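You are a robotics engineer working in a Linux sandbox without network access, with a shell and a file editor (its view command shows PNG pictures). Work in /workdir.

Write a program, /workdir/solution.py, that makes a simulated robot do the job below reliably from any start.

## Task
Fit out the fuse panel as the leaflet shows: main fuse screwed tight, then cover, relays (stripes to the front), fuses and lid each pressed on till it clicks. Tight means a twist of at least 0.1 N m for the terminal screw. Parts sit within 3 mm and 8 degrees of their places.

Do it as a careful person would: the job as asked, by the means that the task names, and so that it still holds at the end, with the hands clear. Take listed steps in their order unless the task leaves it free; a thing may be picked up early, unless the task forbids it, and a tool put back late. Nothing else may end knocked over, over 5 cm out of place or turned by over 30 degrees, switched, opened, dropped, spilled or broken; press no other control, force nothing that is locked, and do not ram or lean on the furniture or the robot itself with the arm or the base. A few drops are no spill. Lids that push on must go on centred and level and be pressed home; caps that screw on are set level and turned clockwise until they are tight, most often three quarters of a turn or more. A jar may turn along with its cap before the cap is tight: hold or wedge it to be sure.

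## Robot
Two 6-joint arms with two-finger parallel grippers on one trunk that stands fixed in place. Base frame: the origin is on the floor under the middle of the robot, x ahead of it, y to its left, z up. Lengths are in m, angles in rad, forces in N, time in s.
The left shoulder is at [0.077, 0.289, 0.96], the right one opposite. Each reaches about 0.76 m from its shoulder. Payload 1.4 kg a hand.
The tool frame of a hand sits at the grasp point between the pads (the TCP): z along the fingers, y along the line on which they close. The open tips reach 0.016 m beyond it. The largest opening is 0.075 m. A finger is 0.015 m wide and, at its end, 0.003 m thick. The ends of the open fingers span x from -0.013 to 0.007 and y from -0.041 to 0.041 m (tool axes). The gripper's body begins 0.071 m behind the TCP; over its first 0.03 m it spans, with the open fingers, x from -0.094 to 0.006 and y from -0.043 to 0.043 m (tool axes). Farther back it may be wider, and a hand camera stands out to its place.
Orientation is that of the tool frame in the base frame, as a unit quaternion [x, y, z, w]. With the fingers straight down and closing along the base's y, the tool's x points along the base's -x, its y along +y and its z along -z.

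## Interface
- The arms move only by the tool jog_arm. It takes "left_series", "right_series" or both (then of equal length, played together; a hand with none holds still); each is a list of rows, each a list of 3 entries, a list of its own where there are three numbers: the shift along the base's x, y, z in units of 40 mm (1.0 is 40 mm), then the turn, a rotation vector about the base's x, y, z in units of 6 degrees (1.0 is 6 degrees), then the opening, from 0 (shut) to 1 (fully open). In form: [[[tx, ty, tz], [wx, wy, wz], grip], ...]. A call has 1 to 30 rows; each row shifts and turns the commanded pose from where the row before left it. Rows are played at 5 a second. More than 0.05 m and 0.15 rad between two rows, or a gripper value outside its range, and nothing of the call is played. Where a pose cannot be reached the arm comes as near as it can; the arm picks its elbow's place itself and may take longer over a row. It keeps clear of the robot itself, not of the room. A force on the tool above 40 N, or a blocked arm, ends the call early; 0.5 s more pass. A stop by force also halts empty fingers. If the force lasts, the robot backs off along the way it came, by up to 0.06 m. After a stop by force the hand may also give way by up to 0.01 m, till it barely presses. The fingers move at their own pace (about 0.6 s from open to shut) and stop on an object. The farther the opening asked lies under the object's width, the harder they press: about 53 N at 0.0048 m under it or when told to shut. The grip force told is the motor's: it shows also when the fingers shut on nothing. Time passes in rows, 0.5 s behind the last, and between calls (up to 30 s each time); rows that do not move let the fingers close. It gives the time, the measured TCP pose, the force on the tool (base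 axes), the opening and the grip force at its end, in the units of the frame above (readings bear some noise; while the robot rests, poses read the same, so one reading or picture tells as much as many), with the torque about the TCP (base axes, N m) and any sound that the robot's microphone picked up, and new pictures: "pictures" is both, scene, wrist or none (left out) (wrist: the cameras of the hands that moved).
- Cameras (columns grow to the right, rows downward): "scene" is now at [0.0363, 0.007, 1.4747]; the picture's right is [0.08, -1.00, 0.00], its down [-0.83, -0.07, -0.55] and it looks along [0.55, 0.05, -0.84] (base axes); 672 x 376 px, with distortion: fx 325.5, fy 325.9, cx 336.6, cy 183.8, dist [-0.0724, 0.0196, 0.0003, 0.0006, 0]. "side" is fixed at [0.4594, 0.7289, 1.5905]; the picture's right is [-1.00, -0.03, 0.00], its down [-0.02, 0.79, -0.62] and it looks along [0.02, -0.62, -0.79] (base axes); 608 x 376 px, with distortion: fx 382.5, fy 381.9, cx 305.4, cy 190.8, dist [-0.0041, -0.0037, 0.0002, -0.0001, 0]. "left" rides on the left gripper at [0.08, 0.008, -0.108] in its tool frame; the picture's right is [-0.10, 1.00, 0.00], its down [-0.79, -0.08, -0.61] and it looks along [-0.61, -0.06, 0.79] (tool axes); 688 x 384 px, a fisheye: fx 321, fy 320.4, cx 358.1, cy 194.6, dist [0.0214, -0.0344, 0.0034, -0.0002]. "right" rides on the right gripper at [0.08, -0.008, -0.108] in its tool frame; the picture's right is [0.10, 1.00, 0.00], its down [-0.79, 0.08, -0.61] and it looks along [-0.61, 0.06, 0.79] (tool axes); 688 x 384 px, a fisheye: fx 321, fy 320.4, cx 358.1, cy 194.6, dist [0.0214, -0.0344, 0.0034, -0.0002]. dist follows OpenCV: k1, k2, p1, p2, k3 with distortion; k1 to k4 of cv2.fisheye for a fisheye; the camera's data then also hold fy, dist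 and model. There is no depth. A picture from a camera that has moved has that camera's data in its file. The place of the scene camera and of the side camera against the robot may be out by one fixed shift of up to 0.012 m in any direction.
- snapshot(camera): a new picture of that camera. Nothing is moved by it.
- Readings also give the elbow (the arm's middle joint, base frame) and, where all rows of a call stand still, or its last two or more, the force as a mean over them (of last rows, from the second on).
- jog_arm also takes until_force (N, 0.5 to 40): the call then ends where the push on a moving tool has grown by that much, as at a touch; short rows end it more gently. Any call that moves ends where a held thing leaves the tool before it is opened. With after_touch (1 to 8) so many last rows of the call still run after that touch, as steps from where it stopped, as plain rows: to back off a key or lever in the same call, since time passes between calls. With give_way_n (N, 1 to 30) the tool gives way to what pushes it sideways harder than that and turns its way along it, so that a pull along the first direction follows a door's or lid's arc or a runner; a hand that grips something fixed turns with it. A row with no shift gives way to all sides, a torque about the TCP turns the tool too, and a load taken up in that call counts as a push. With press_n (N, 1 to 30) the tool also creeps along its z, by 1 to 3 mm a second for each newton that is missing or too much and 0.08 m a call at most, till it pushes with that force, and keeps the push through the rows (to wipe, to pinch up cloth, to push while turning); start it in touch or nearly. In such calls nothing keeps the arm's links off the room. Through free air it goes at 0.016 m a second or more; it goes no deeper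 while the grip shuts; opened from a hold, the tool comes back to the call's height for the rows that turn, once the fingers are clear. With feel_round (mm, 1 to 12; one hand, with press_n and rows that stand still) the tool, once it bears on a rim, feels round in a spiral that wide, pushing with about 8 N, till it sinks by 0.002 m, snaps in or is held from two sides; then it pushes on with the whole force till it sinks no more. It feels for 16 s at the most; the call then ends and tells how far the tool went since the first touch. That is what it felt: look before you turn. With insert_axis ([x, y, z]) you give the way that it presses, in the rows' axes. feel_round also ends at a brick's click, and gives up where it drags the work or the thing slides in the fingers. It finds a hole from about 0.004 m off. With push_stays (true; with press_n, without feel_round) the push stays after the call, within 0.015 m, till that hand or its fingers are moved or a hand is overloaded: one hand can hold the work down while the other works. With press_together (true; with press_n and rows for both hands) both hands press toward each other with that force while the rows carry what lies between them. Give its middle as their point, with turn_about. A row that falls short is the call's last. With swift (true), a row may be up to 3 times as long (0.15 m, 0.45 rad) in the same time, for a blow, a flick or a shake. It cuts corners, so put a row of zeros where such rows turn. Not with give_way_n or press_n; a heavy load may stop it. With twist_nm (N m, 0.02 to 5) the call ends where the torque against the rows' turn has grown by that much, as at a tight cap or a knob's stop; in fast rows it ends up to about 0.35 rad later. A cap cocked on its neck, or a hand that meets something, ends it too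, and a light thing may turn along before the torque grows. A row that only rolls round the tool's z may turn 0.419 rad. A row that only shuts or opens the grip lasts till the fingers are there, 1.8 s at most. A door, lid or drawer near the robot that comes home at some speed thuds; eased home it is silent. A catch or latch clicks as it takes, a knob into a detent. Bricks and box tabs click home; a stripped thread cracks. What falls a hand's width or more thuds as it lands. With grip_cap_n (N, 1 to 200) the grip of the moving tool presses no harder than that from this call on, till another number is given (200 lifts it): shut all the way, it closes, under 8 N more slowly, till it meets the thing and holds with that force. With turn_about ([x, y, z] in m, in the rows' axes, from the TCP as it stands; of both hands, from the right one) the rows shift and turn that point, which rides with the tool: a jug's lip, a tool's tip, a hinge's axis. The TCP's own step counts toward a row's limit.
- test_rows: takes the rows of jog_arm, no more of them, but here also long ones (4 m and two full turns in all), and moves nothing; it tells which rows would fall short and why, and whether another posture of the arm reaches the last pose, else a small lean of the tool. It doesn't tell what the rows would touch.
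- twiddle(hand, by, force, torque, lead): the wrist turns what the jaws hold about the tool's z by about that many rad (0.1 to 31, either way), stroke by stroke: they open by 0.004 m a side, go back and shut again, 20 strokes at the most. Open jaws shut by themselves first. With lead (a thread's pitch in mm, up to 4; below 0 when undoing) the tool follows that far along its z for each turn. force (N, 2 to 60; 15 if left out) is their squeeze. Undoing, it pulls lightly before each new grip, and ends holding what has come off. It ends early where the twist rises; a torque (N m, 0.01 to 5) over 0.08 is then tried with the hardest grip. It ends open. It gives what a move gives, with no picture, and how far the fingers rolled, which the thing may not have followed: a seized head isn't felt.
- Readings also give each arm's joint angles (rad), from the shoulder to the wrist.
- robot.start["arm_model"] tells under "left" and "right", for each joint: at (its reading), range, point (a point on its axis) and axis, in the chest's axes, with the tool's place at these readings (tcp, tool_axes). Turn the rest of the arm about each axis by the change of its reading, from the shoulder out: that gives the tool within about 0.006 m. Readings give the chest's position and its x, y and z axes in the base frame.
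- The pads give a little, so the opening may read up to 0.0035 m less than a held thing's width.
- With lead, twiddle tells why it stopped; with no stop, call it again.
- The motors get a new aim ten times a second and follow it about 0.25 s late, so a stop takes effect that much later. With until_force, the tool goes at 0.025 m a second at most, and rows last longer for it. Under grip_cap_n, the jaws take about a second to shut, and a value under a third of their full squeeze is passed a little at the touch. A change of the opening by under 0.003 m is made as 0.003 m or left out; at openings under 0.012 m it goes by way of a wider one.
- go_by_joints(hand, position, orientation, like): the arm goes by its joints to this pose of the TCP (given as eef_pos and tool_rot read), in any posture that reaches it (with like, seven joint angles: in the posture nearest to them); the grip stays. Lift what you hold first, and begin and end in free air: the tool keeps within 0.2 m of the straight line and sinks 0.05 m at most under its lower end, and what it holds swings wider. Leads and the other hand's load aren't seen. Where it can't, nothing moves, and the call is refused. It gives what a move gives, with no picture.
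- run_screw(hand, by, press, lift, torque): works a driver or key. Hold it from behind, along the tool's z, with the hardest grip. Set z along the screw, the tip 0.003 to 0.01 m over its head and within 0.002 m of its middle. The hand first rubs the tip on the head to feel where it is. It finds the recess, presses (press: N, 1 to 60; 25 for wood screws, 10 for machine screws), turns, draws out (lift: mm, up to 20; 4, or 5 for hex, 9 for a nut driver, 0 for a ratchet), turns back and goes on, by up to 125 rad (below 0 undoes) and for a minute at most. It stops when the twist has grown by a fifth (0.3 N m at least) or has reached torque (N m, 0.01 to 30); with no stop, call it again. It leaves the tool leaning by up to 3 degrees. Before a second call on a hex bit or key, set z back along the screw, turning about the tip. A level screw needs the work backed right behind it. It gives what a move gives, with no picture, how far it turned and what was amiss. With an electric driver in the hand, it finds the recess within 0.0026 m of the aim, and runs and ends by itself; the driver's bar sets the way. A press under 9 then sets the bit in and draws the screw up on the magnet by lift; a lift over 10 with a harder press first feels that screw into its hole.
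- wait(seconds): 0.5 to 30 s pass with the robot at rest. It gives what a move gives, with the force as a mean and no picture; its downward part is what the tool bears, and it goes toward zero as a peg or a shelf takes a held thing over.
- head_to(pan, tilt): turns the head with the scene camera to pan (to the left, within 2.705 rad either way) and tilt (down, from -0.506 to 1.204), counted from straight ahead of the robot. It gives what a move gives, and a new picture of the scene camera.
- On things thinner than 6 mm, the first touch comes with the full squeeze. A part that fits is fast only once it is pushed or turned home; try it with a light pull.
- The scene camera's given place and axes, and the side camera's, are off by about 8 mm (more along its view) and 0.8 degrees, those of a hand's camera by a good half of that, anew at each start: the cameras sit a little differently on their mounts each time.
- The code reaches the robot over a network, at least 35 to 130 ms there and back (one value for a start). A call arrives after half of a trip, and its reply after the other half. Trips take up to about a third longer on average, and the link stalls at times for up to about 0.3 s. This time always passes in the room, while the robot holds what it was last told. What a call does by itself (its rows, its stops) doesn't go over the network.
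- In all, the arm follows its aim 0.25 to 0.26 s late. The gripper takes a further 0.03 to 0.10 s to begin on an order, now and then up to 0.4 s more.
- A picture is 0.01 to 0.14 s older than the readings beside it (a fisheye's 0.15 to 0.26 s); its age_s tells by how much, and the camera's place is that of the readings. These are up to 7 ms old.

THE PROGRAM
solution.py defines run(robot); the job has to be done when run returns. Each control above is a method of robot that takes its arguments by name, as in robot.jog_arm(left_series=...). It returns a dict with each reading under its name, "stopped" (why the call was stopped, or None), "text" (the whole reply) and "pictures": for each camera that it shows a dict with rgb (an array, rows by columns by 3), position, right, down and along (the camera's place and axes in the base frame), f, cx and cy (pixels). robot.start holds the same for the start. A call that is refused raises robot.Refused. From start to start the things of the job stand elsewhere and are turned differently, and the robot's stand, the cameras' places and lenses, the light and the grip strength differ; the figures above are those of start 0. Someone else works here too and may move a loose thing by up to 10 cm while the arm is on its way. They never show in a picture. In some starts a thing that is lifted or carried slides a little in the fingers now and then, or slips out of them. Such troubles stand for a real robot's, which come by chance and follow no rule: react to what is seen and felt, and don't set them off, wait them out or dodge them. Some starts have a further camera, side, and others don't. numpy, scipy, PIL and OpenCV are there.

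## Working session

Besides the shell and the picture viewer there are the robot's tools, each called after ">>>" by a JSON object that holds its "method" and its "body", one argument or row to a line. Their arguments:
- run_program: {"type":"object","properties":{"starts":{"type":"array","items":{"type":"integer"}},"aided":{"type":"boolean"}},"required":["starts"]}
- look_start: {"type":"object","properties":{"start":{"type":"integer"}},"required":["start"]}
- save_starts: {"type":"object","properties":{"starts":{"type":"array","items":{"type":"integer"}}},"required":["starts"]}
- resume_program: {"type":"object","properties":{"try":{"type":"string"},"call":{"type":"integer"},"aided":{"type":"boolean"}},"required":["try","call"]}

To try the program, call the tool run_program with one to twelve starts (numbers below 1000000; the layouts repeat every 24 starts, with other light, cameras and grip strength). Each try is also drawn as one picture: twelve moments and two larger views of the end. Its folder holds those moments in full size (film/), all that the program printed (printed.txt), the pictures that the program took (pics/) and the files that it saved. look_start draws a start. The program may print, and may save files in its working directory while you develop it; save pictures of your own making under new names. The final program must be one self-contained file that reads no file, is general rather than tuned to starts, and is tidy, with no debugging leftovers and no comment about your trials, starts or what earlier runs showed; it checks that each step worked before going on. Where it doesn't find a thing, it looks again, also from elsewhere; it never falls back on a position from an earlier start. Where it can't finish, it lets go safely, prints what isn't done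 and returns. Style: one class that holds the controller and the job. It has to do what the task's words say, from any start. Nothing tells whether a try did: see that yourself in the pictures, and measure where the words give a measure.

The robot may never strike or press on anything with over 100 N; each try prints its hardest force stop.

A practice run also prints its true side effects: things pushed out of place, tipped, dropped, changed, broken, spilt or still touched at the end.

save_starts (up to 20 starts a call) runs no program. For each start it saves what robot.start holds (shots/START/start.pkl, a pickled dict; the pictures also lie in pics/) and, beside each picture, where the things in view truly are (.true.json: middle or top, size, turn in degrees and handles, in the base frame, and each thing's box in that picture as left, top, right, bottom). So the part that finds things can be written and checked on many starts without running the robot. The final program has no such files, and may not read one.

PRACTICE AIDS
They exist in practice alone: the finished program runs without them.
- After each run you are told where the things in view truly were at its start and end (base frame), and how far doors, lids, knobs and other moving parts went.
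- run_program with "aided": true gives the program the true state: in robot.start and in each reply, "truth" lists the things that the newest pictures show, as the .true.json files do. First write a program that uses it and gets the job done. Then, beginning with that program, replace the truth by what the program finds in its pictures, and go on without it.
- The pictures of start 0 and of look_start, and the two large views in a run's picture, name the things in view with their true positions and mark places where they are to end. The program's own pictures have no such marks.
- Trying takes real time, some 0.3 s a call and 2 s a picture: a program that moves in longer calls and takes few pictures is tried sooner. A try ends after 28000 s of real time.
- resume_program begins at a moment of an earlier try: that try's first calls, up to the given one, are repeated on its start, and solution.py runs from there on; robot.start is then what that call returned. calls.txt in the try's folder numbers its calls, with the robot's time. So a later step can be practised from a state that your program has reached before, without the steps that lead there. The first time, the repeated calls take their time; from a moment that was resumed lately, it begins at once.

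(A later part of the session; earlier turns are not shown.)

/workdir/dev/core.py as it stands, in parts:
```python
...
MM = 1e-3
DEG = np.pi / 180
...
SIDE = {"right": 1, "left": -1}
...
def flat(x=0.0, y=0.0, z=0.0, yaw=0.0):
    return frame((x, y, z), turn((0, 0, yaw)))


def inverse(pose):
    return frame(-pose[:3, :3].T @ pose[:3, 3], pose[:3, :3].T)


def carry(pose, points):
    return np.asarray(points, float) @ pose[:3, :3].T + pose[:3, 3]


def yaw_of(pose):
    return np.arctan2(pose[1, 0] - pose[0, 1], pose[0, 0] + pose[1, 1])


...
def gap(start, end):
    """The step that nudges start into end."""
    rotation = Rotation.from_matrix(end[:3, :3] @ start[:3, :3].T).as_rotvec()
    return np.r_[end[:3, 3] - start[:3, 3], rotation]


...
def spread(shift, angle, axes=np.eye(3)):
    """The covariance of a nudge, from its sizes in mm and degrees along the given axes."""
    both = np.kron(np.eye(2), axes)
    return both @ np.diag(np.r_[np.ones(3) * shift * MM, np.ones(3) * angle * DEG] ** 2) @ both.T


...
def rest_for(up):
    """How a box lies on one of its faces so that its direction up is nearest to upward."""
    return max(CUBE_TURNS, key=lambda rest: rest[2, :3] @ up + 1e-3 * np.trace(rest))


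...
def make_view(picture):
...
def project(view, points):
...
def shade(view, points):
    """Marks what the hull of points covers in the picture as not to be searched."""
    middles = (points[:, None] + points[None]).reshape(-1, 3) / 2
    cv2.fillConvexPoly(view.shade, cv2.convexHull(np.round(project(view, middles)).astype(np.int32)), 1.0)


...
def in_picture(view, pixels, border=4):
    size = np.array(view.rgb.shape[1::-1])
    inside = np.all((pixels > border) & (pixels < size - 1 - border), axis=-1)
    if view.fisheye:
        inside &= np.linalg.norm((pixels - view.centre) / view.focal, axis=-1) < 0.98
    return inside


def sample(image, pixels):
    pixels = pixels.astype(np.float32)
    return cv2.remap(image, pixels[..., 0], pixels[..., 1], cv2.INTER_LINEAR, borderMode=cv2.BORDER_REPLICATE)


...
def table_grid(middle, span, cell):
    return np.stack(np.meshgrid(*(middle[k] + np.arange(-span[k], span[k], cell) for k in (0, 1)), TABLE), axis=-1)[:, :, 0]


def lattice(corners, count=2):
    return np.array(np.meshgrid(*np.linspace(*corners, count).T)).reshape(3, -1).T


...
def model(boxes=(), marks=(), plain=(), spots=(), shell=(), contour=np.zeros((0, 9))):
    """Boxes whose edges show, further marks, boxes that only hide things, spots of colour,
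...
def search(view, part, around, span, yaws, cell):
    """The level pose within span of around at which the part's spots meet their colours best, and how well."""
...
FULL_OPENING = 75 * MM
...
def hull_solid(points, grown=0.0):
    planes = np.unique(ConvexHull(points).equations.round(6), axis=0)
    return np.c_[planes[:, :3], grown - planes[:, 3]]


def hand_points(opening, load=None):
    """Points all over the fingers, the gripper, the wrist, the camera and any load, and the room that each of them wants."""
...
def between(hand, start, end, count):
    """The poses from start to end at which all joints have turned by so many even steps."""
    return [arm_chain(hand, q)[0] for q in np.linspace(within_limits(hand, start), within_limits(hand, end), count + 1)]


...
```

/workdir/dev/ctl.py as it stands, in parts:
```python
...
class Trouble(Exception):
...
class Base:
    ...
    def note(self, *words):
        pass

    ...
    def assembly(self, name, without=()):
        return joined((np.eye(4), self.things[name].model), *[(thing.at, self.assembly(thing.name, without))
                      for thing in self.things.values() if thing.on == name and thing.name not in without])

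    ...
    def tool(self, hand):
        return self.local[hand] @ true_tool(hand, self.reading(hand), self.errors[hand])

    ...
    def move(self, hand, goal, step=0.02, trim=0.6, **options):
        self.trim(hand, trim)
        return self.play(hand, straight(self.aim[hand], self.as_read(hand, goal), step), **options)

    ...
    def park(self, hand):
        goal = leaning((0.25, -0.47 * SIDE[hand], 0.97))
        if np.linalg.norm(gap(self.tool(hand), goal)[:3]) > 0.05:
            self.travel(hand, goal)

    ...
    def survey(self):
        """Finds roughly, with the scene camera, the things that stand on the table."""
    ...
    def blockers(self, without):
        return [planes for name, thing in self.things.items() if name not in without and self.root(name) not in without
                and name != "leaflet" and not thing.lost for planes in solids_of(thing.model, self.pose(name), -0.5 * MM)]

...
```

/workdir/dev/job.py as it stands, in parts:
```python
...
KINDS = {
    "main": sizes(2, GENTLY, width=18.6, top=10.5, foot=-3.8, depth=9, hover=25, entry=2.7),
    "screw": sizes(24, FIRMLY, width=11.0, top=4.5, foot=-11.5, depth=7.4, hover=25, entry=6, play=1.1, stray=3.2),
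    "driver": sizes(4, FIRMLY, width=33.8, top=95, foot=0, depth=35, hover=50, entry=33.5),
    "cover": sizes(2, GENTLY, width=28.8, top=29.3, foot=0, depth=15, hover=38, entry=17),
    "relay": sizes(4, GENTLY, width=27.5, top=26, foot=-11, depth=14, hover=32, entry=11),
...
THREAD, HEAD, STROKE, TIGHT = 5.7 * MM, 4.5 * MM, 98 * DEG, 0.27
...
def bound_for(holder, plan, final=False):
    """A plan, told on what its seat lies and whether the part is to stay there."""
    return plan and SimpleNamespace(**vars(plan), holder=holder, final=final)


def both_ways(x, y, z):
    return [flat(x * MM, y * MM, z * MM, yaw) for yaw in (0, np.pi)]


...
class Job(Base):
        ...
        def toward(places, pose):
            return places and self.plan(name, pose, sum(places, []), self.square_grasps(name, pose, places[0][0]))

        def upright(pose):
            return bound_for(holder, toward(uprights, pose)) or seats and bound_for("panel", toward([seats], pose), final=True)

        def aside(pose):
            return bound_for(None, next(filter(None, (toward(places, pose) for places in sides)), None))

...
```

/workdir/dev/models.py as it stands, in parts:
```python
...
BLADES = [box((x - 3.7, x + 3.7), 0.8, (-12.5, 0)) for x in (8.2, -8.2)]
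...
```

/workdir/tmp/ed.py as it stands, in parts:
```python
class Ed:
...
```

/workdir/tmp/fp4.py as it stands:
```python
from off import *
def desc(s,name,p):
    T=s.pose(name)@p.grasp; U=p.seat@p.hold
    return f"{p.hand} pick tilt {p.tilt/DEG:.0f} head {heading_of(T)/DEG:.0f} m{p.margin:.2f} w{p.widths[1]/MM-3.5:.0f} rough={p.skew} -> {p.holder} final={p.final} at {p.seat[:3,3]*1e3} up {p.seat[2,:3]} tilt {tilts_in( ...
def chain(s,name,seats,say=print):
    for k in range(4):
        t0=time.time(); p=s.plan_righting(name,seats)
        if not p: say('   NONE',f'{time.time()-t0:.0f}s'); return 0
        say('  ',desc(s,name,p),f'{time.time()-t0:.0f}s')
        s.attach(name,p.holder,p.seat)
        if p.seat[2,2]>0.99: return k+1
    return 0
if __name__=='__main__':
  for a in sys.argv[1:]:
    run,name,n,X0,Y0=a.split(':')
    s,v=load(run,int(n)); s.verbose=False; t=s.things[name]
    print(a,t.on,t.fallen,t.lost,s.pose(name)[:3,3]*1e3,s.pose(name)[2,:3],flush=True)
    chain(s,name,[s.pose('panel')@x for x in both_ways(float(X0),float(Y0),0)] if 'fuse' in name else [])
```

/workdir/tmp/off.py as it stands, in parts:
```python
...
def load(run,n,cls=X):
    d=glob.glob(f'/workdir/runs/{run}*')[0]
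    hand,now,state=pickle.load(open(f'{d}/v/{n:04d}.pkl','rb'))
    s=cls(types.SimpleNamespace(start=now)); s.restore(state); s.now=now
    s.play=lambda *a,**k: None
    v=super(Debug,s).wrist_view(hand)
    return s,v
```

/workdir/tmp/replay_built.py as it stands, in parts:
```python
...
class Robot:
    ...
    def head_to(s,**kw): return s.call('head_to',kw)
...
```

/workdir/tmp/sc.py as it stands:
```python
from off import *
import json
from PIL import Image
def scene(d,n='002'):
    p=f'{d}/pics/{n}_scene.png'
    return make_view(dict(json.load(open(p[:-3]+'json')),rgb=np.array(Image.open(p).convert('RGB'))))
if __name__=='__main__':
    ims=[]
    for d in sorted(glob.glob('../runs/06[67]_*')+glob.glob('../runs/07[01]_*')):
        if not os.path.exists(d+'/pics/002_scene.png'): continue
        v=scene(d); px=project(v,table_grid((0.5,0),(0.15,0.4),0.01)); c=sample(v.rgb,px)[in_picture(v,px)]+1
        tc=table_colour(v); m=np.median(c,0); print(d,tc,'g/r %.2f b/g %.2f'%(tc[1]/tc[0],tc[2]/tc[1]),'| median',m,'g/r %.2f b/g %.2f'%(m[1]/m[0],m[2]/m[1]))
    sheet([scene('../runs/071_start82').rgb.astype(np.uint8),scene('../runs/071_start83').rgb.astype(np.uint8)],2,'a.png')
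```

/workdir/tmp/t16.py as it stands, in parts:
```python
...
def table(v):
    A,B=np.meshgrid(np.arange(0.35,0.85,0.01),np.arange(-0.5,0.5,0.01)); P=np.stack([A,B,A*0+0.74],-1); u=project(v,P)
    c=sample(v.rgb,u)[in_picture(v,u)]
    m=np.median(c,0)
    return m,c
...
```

View /workdir/tmp/a.png

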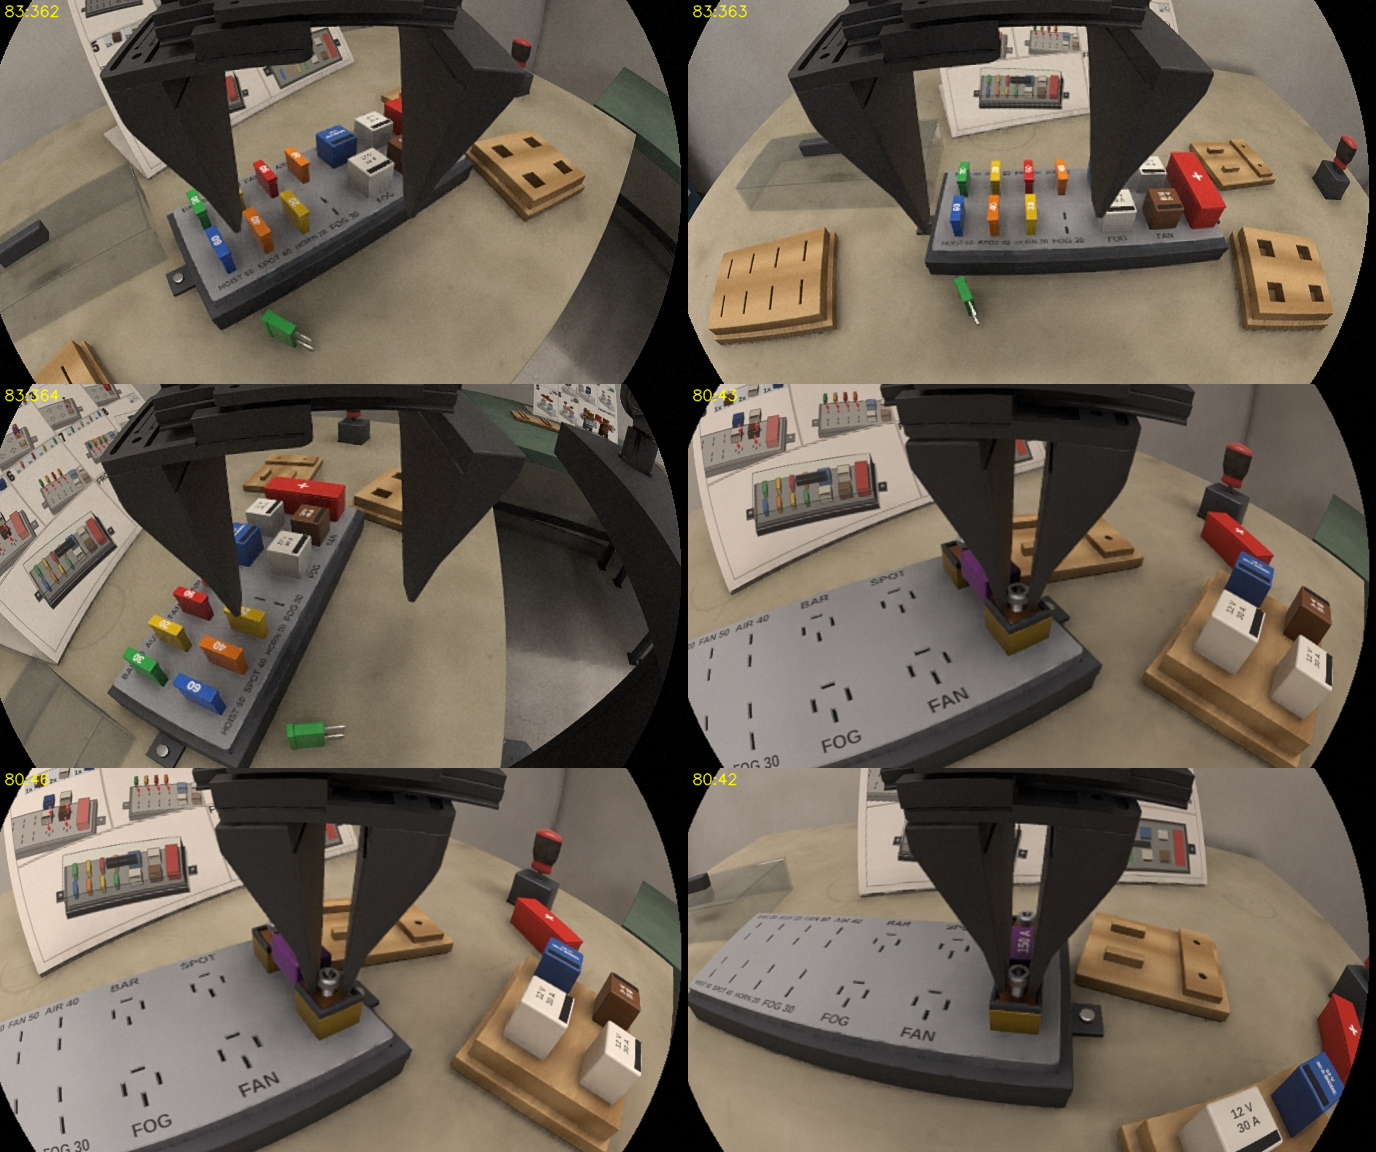

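```bash
cd /workdir; cat > tmp/e8.py <<'E'
import sys; sys.path.insert(0,'/workdir/tmp')
from ed import Ed
with Ed('dev/core.py') as e:
    e('def make_view(picture):','def make_view(picture, gains=1.0):')
    e('rgb=picture["rgb"].astype(np.float32), pose','rgb=np.float32(picture["rgb"] * gains), pose')
    e('''def table_colour(view):
    pixels = project(view, table_grid((0.6, 0), (0.3, 0.55), 0.01))
    colours = sample(view.rgb, pixels)[in_picture(view, pixels)] + 1
''','''BEIGE = np.array([165.0, 152.0, 127.0])


def table_samples(view, middle, span):
    pixels = project(view, table_grid(middle, span, 0.01))
    return sample(view.rgb, pixels)[in_picture(view, pixels)] + 1


def white_balance(view):
    """The gains that take a camera's colour cast off the table, which has the commonest beige in the picture."""
    ratios = table_samples(view, (0.5, 0), (0.15, 0.45)) / BEIGE
    casts = np.log(ratios / ratios.mean(1)[:, None])
    casts = casts[(np.abs(casts).max(1) < 0.3) & (ratios.mean(1) > 0.35)]
    if len(casts) < 100:
        return 1.0
    alike = np.linalg.norm(casts[:, None] - casts, axis=2) < 0.03
    return np.exp(-np.median(casts[alike[alike.sum(1).argmax()]], axis=0))


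def table_colour(view):
    colours = table_samples(view, (0.6, 0), (0.3, 0.55))
''')
    e('else np.array([165.0, 152.0, 127.0])','else BEIGE')
with Ed('dev/ctl.py') as e:
    e('''        self.clicked = False
        self.learnt''','''        self.gains = {camera: white_balance(make_view(picture)) for camera, picture in self.now["pictures"].items()}
        self.clicked = False
        self.learnt''')
    e('''    def wrist_view(self, hand):''','''    def view(self, camera):
        return make_view(self.now["pictures"][camera], self.gains[camera])

    def wrist_view(self, hand):''')
    e('view = make_view(self.now["pictures"][hand])','view = self.view(hand)')
    e('''        self.now = self.robot.head_to(pan=0.0, tilt=0.95)
        view = make_view(self.now["pictures"]["scene"])
        self.scenes[1:] = [make_view(self.now["pictures"]["scene"])]
''','''        afresh = not self.learnt
        pan, tilt = HEAD_POSES[0]
        if afresh:
            HEAD
''') if False else None
    e.between('''    def survey(self):''','''    def blockers(''','''    def survey(self):
        """Finds roughly, with the scene camera, the things that stand on the table.
        Until a hand's camera has confirmed the panel, each survey starts afresh with the head turned another way."""
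        for hand in SIDE:
            self.park(hand)
        afresh = not self.learnt
        pan, tilt = HEAD_POSES[self.surveys * afresh % len(HEAD_POSES)]
        self.now, self.surveys = self.robot.head_to(pan=pan, tilt=tilt), self.surveys + 1
        view = self.view("scene")
        self.scenes[not afresh:] = [self.view("scene")]
        self.scenes[-1].blockers = [hull_solid(carry(self.tool(hand), hand_points(FULL_OPENING)[0]), 0.02) for hand in SIDE]
        for name in ("panel", "leaflet", "stand", "fuse rack", "relay rack", "tray", "cover", "lid"):
            thing, part, fixed = self.things[name], self.assembly(name), name in ("panel", "leaflet")
            if thing.on is None and not (thing.lost or thing.fallen) and (afresh or not fixed):
                yaws = np.arange(-30, 31, 2) if fixed else np.arange(-90, 90, 6)
                around, span = flat(0.58, 0, thing.at[2, 3]), np.array([0.33, 0.56])
                if not afresh:
                    around, span, yaws = thing.at, 0.14, yaw_of(thing.at) / DEG + np.arange(-48, 49, 6)
                pose, score = search(view, part, around, span, yaws * DEG, 3 * MM)
                self.note("survey", name, pose[:2, 3], yaw_of(pose) / DEG, score)
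                if name == "panel" and score < 0.42:
                    self.gains["scene"] = self.gains["scene"] * white_balance(view)
                    raise Trouble("the scene camera does not show the panel")
                if afresh or np.linalg.norm(gap(thing.surveyed, pose)[:2]) > 0.008:
                    thing.at, thing.surveyed, thing.found = pose, pose, False
            for inner, corners in part.bulk:
                shade(view, carry(self.pose(name) @ inner, lattice(corners)))

''')
    e('''        self.scenes = []
''','''        self.scenes = []
        self.surveys = 0
''')
    e('JITTER = spread(0.8, 0.17)\n','JITTER = spread(0.8, 0.17)\nHEAD_POSES = ((0.0, 0.95), (0.12, 0.88), (-0.12, 1.02))\n')
with Ed('dev/models.py') as e:
    e('model(BLADES), (0, 1), (1,)),','model(BLADES), (0, 1), (1, 0)),')
with Ed('dev/job.py') as e:
    e('''        def aside(pose):
            return bound_for(None, next(filter(None, (toward(places, pose) for places in sides)), None))
''','''        def onward(pose):
            return upright(pose) or bound_for(None, next(filter(None, (toward(places, pose) for places in sides)), None))
''')
    e('rest_for(here[2, :3]))[:10], aside))','rest_for(here[2, :3]))[:10], onward))')
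    e('''        for _ in range(2):
            self.move(hand, clear, 0.01, trim=1, look=look)
''','''        for trim, swing in ((1, 0), (0, 20), (1, 20)):
            self.move(hand, pose @ flat(yaw=swing * DEG * (size is KINDS["screw"])) @ inverse(pose) @ clear, 0.01, trim=trim, look=look)
''')
    e('''        # Opened wide round a screw, the fingers would wedge between the post's rim and the main fuse.
''','''        # Round a screw the fingers can wedge between the post's rim and the main fuse: they open little, and swing back if stuck.
''')
E
python tmp/e8.py; cd tmp; sed -i "s/s=cls(types.SimpleNamespace(start=now)); s.restore(state); s.now=now/s=cls(types.SimpleNamespace(start=dict(now,pictures={}))); s.gains={h:1.0 for h in ('left','right','scene')}; s.restore(state); s.now=now/" off.py
cat > wb.py <<'E'
from sc import *
def pic(p): return dict(json.load(open(p[:-3]+'json')),rgb=np.array(Image.open(p).convert('RGB')))
def hue(c): return '%.2f/%.2f'%(c[1]/c[0],c[2]/c[1])
for d in sorted(glob.glob('../runs/06[67]_*')+glob.glob('../runs/07[01]_*')):
    out=[]
    for cam in ('scene','left','right'):
        g=white_balance(make_view(pic(f'{d}/pics/000_{cam}.png')))
        later=sorted(glob.glob(f'{d}/pics/*_{cam}.png'))[1:]; later=later[:1] if cam=='scene' else later[2:6:3]
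        out.append(f'{cam} {hue(BEIGE/g)} -> '+' '.join(hue(table_colour(make_view(pic(p),g))) for p in later))
    print(d[8:],' | '.join(out))
for n in range(24):
    st=pickle.load(open(f'../shots/{n}/start.pkl','rb')); print(n,[hue(BEIGE/white_balance(make_view(st['pictures'][c])))+'~'+hue(table_colour(make_view(st['pictures'][c]))) for c in ('scene','left','right')])
d='../runs/071_start82'; s,v=load('071_start82',3); s.gains['scene']=white_balance(make_view(pic(d+'/pics/000_scene.png'))); s.park=lambda h:None
s.robot=SimpleNamespace(head_to=lambda **k: dict(s.now,pictures={'scene':pic(d+'/pics/002_scene.png')})); s.survey()
E
cat > fp5.py <<'E'
from fp4 import *
s,v=load('071_start83',367); s.verbose=False; t=s.things['fuse 12']; print(t.on,t.fallen,t.lost,s.pose('fuse 12')[:3,3]*1e3,s.pose('fuse 12')[2,:3])
chain(s,'fuse 12',[s.pose('panel')@x for x in both_ways(-24,19,0)])
E
export OMP_NUM_THREADS=1; (timeout 100 python fp5.py > o1.txt 2>&1 &  python wb.py > o0.txt 2>&1; wait); cat o0.txt o1.txt
```

```text
066_start28 scene 0.91/0.82 -> 0.92/0.83 | left 0.86/0.80 -> 0.91/0.83 0.91/0.84 | right 0.90/0.81 -> 0.92/0.83 0.95/0.87
066_start32 scene 0.95/0.85 -> 0.92/0.84 | left 0.97/0.87 -> 0.92/0.84 0.93/0.85 | right 0.94/0.84 -> 0.93/0.86 0.94/0.88
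066_start51 scene 0.93/0.81 -> 0.92/0.83 | left 0.93/0.81 -> 0.92/0.83 0.92/0.83 | right 0.91/0.80 -> 0.92/0.83 0.94/0.86
066_start73 scene 0.93/0.92 -> 0.92/0.83 | left 0.99/0.90 -> 0.92/0.83 0.92/0.84 | right 0.94/0.87 -> 0.92/0.83 0.92/0.83
067_start39 scene 0.97/0.91 -> 0.92/0.83 | left 0.92/0.87 -> 0.92/0.83 0.92/0.84 | right 0.97/0.90 -> 0.92/0.83 0.92/0.84
067_start57 scene 0.95/0.80 -> 0.92/0.83 | left 0.95/0.81 -> 0.92/0.83 0.92/0.82 | right 0.97/0.85 -> 0.92/0.84 0.94/0.85
067_start69 scene 0.97/0.88 -> 0.92/0.83 | left 0.97/0.83 -> 0.92/0.83 0.92/0.85 | right 0.94/0.87 -> 0.93/0.85 0.92/0.84
067_start72 scene 0.90/0.82 -> 0.92/0.83 | left 0.92/0.82 -> 0.92/0.83 0.92/0.84 | right 0.90/0.82 -> 0.92/0.83 0.93/0.83
070_start76 scene 0.93/0.83 -> 0.92/0.83 | left 0.95/0.83 ->  | right 0.93/0.84 -> 0.92/0.83 0.95/0.87
070_start77 scene 0.96/0.83 -> 0.92/0.83 | left 0.92/0.82 ->  | right 0.93/0.82 -> 0.92/0.82 0.92/0.85
070_start78 scene 0.98/0.89 -> 0.92/0.83 | left 0.97/0.89 -> 0.92/0.83 0.92/0.83 | right 0.99/0.91 -> 0.92/0.83 0.92/0.84
070_start79 scene 0.91/0.83 -> 0.92/0.83 | left 0.93/0.85 -> 0.92/0.83 0.92/0.83 | right 0.94/0.87 -> 0.92/0.83 0.92/0.85
071_start80 scene 0.93/0.85 -> 0.92/0.84 | left 0.92/0.83 -> 0.92/0.83 0.92/0.85 | right 0.90/0.84 -> 0.93/0.84 0.94/0.89
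071_start81 scene 0.97/0.89 -> 0.92/0.83 | left 0.92/0.86 -> 0.92/0.83 0.92/0.83 | right 0.94/0.88 -> 0.92/0.84 0.92/0.83
071_start82 scene 0.80/0.75 -> 0.92/0.84 | left 0.84/0.77 ->  | right 0.88/0.76 -> 0.93/0.84 0.92/0.83
071_start83 scene 0.92/0.84 -> 0.92/0.83 | left 0.91/0.83 -> 0.92/0.82 0.92/0.83 | right 0.92/0.85 -> 0.92/0.83 0.93/0.85
0 ['0.93/0.84~0.93/0.84', '0.98/0.88~0.98/0.88', '0.91/0.84~0.91/0.83']
1 ['0.91/0.80~0.91/0.80', '0.91/0.80~0.90/0.79', '0.92/0.82~0.92/0.81']
2 ['1.02/0.88~1.01/0.87', '0.97/0.84~0.97/0.83', '0.99/0.86~0.99/0.85']
3 ['0.95/0.87~0.95/0.87', '0.91/0.84~0.91/0.84', '0.92/0.87~0.92/0.88']
4 ['0.92/0.85~0.92/0.84', '0.94/0.87~0.94/0.86', '0.93/0.86~0.93/0.86']
5 ['0.95/0.81~0.95/0.81', '0.93/0.81~0.93/0.81', '0.94/0.82~0.94/0.81']
6 ['0.89/0.80~0.89/0.79', '0.89/0.80~0.89/0.80', '0.92/0.82~0.92/0.84']
7 ['0.98/0.84~0.98/0.84', '0.91/0.81~0.91/0.81', '0.92/0.81~0.93/0.82']
8 ['0.93/0.87~0.93/0.86', '0.92/0.85~0.92/0.86', '0.94/0.85~0.94/0.86']
9 ['0.93/0.84~0.93/0.83', '0.89/0.85~0.89/0.84', '0.88/0.80~0.88/0.79']
10 ['0.91/0.82~0.91/0.83', '0.90/0.80~0.90/0.81', '0.94/0.84~0.94/0.84']
11 ['0.90/0.81~0.90/0.80', '0.90/0.81~0.90/0.81', '0.90/0.81~0.90/0.81']
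12 ['0.91/0.81~0.91/0.80', '0.90/0.79~0.90/0.80', '0.90/0.81~0.90/0.81']
13 ['0.96/0.92~0.96/0.92', '0.95/0.90~0.95/0.90', '0.98/0.90~0.97/0.90']
14 ['0.93/0.86~0.93/0.86', '0.94/0.86~0.94/0.86', '0.94/0.86~0.94/0.87']
15 ['0.89/0.81~0.89/0.81', '0.94/0.84~0.94/0.84', '0.96/0.85~0.96/0.84']
16 ['0.92/0.87~0.91/0.87', '0.88/0.83~0.88/0.83', '0.95/0.88~0.95/0.88']
17 ['0.93/0.80~0.93/0.80', '0.94/0.80~0.94/0.79', '0.93/0.80~0.93/0.79']
18 ['0.92/0.81~0.92/0.81', '0.94/0.82~0.95/0.83', '1.04/0.86~1.04/0.86']
19 ['0.93/0.85~0.92/0.84', '0.92/0.84~0.91/0.84', '0.90/0.83~0.90/0.83']
20 ['0.89/0.78~0.89/0.77', '0.88/0.77~0.88/0.77', '0.92/0.78~0.92/0.78']
21 ['0.93/0.83~0.93/0.82', '0.96/0.85~0.95/0.85', '0.89/0.82~0.88/0.82']
22 ['0.92/0.82~0.92/0.82', '0.93/0.82~0.92/0.83', '0.94/0.84~0.94/0.84']
23 ['0.94/0.85~0.93/0.84', '0.95/0.85~0.95/0.85', '0.83/0.79~0.84/0.81']
survey panel [0.51 0.05] 0.00 0.65
survey leaflet [0.71 0.06] -10.00 1.00
survey stand [ 0.50 -0.33] -6.00 0.81
survey fuse rack [0.39 0.36] 12.00 0.60
survey relay rack [ 0.42 -0.20] -12.00 0.72
survey tray [ 0.59 -0.14] -6.00 0.69
survey cover [ 0.61 -0.31] -54.00 0.76
survey lid [0.56 0.37] -6.00 0.76
None True False [425.61 116.75 754.40] [-1.00  0.00  0.00]
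   left pick tilt 15 head 24 m0.76 w8 rough=False -> None final=False at [401.98 -57.72 754.40] up [-1.00  0.00  0.00] tilt 15 head -77 cost 0.82 11s
   right pick tilt -28 head -77 m0.39 w8 rough=False -> fuse rack final=False at [421.58 268.75 766.00] up [0.00 0.00 1.00] tilt 63 head 19 cost 1.65 1s
```

```bash
cd /workdir && ls && wc -l dev/*.py && cat build.py
```

```text
brief.sh
build.py
build_debug.py
dev
final.py
last.sh
pics
runs
shots
solution.py
start0
tight.sh
tmp
    52 dev/arm.py
   617 dev/core.py
   349 dev/ctl.py
    42 dev/est.py
    24 dev/exp_bed.py
    53 dev/exp_drop.py
    53 dev/exp_fall.py
    19 dev/exp_look.py
    65 dev/hook.py
     5 dev/io_.py
  1104 dev/job.py
    70 dev/kin.py
    26 dev/main_dev.py
    57 dev/measure.py
   117 dev/models.py
    14 dev/probe_replay.py
    33 dev/viz.py
  2700 total
"""Merges dev/{core,models,ctl,job}.py into one file without the development hooks."""
import ast, re, sys
DEBUG={'note','shown','force','height'}
def strip(path):
    src=open(path).read(); tree=ast.parse(src); lines=src.split('\n'); drop=set()
    for node in ast.walk(tree):
        if isinstance(node,ast.FunctionDef) and node.name in('note','shown'):
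            drop|=set(range(node.lineno,node.end_lineno+2))
        elif isinstance(node,ast.ClassDef) and node.name=='Trouble':
            drop|=set(range(node.lineno,node.end_lineno+3))
        elif isinstance(node,ast.ImportFrom) and node.names[0].name=='*':
            drop.add(node.lineno)
        elif isinstance(node,ast.Expr) and isinstance(node.value,ast.Call) and isinstance(node.value.func,ast.Attribute) \
                and isinstance(node.value.func.value,ast.Name) and node.value.func.value.id=='self' and node.value.func.attr in DEBUG:
            drop|=set(range(node.lineno,node.end_lineno+1))
    for node in ast.walk(tree):
        if isinstance(node,(ast.For,ast.If)) and all(b.lineno in drop for b in node.body) and not node.orelse:
            drop|=set(range(node.lineno,node.end_lineno+1))
    return '\n'.join(l for i,l in enumerate(lines,1) if i not in drop).strip('\n')
core,models,ctl,job=(strip(f'dev/{n}.py') for n in('core','models','ctl','job'))
ctl_head,ctl_body=ctl.split('class Base:\n'); job_head,job_body=job.split('class Job(Base):\n')
HEAD='''"""Fits out a fuse panel: main fuse and its two screws, cover, four relays, eight fuses and the lid.

The scene camera finds the things roughly. The hands' cameras then fit edge models to them, which also
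teaches how far each arm truly lies from its readings. Every step is checked, and tried again if need be.
"""
'''
text=HEAD+core+'\n\n\n'+models+'\n\n\n'+ctl_head.strip('\n')+'\n'+job_head.strip('\n')+'\n\n\n'+'class FusePanelJob:\n    """Holds the robot, what is known of its arms and of the things, and the steps of the job."""\n\n'+ctl_body+'\n\n'+job_body+'\n\n\ndef run(robot):\n    FusePanelJob(robot).run()\n'
text=text.replace('Trouble','RuntimeError')
ast.parse(text)
open(sys.argv[1] if len(sys.argv)>1 else 'final.py','w').write(text)
print(len(text.split('\n')),'lines')
```

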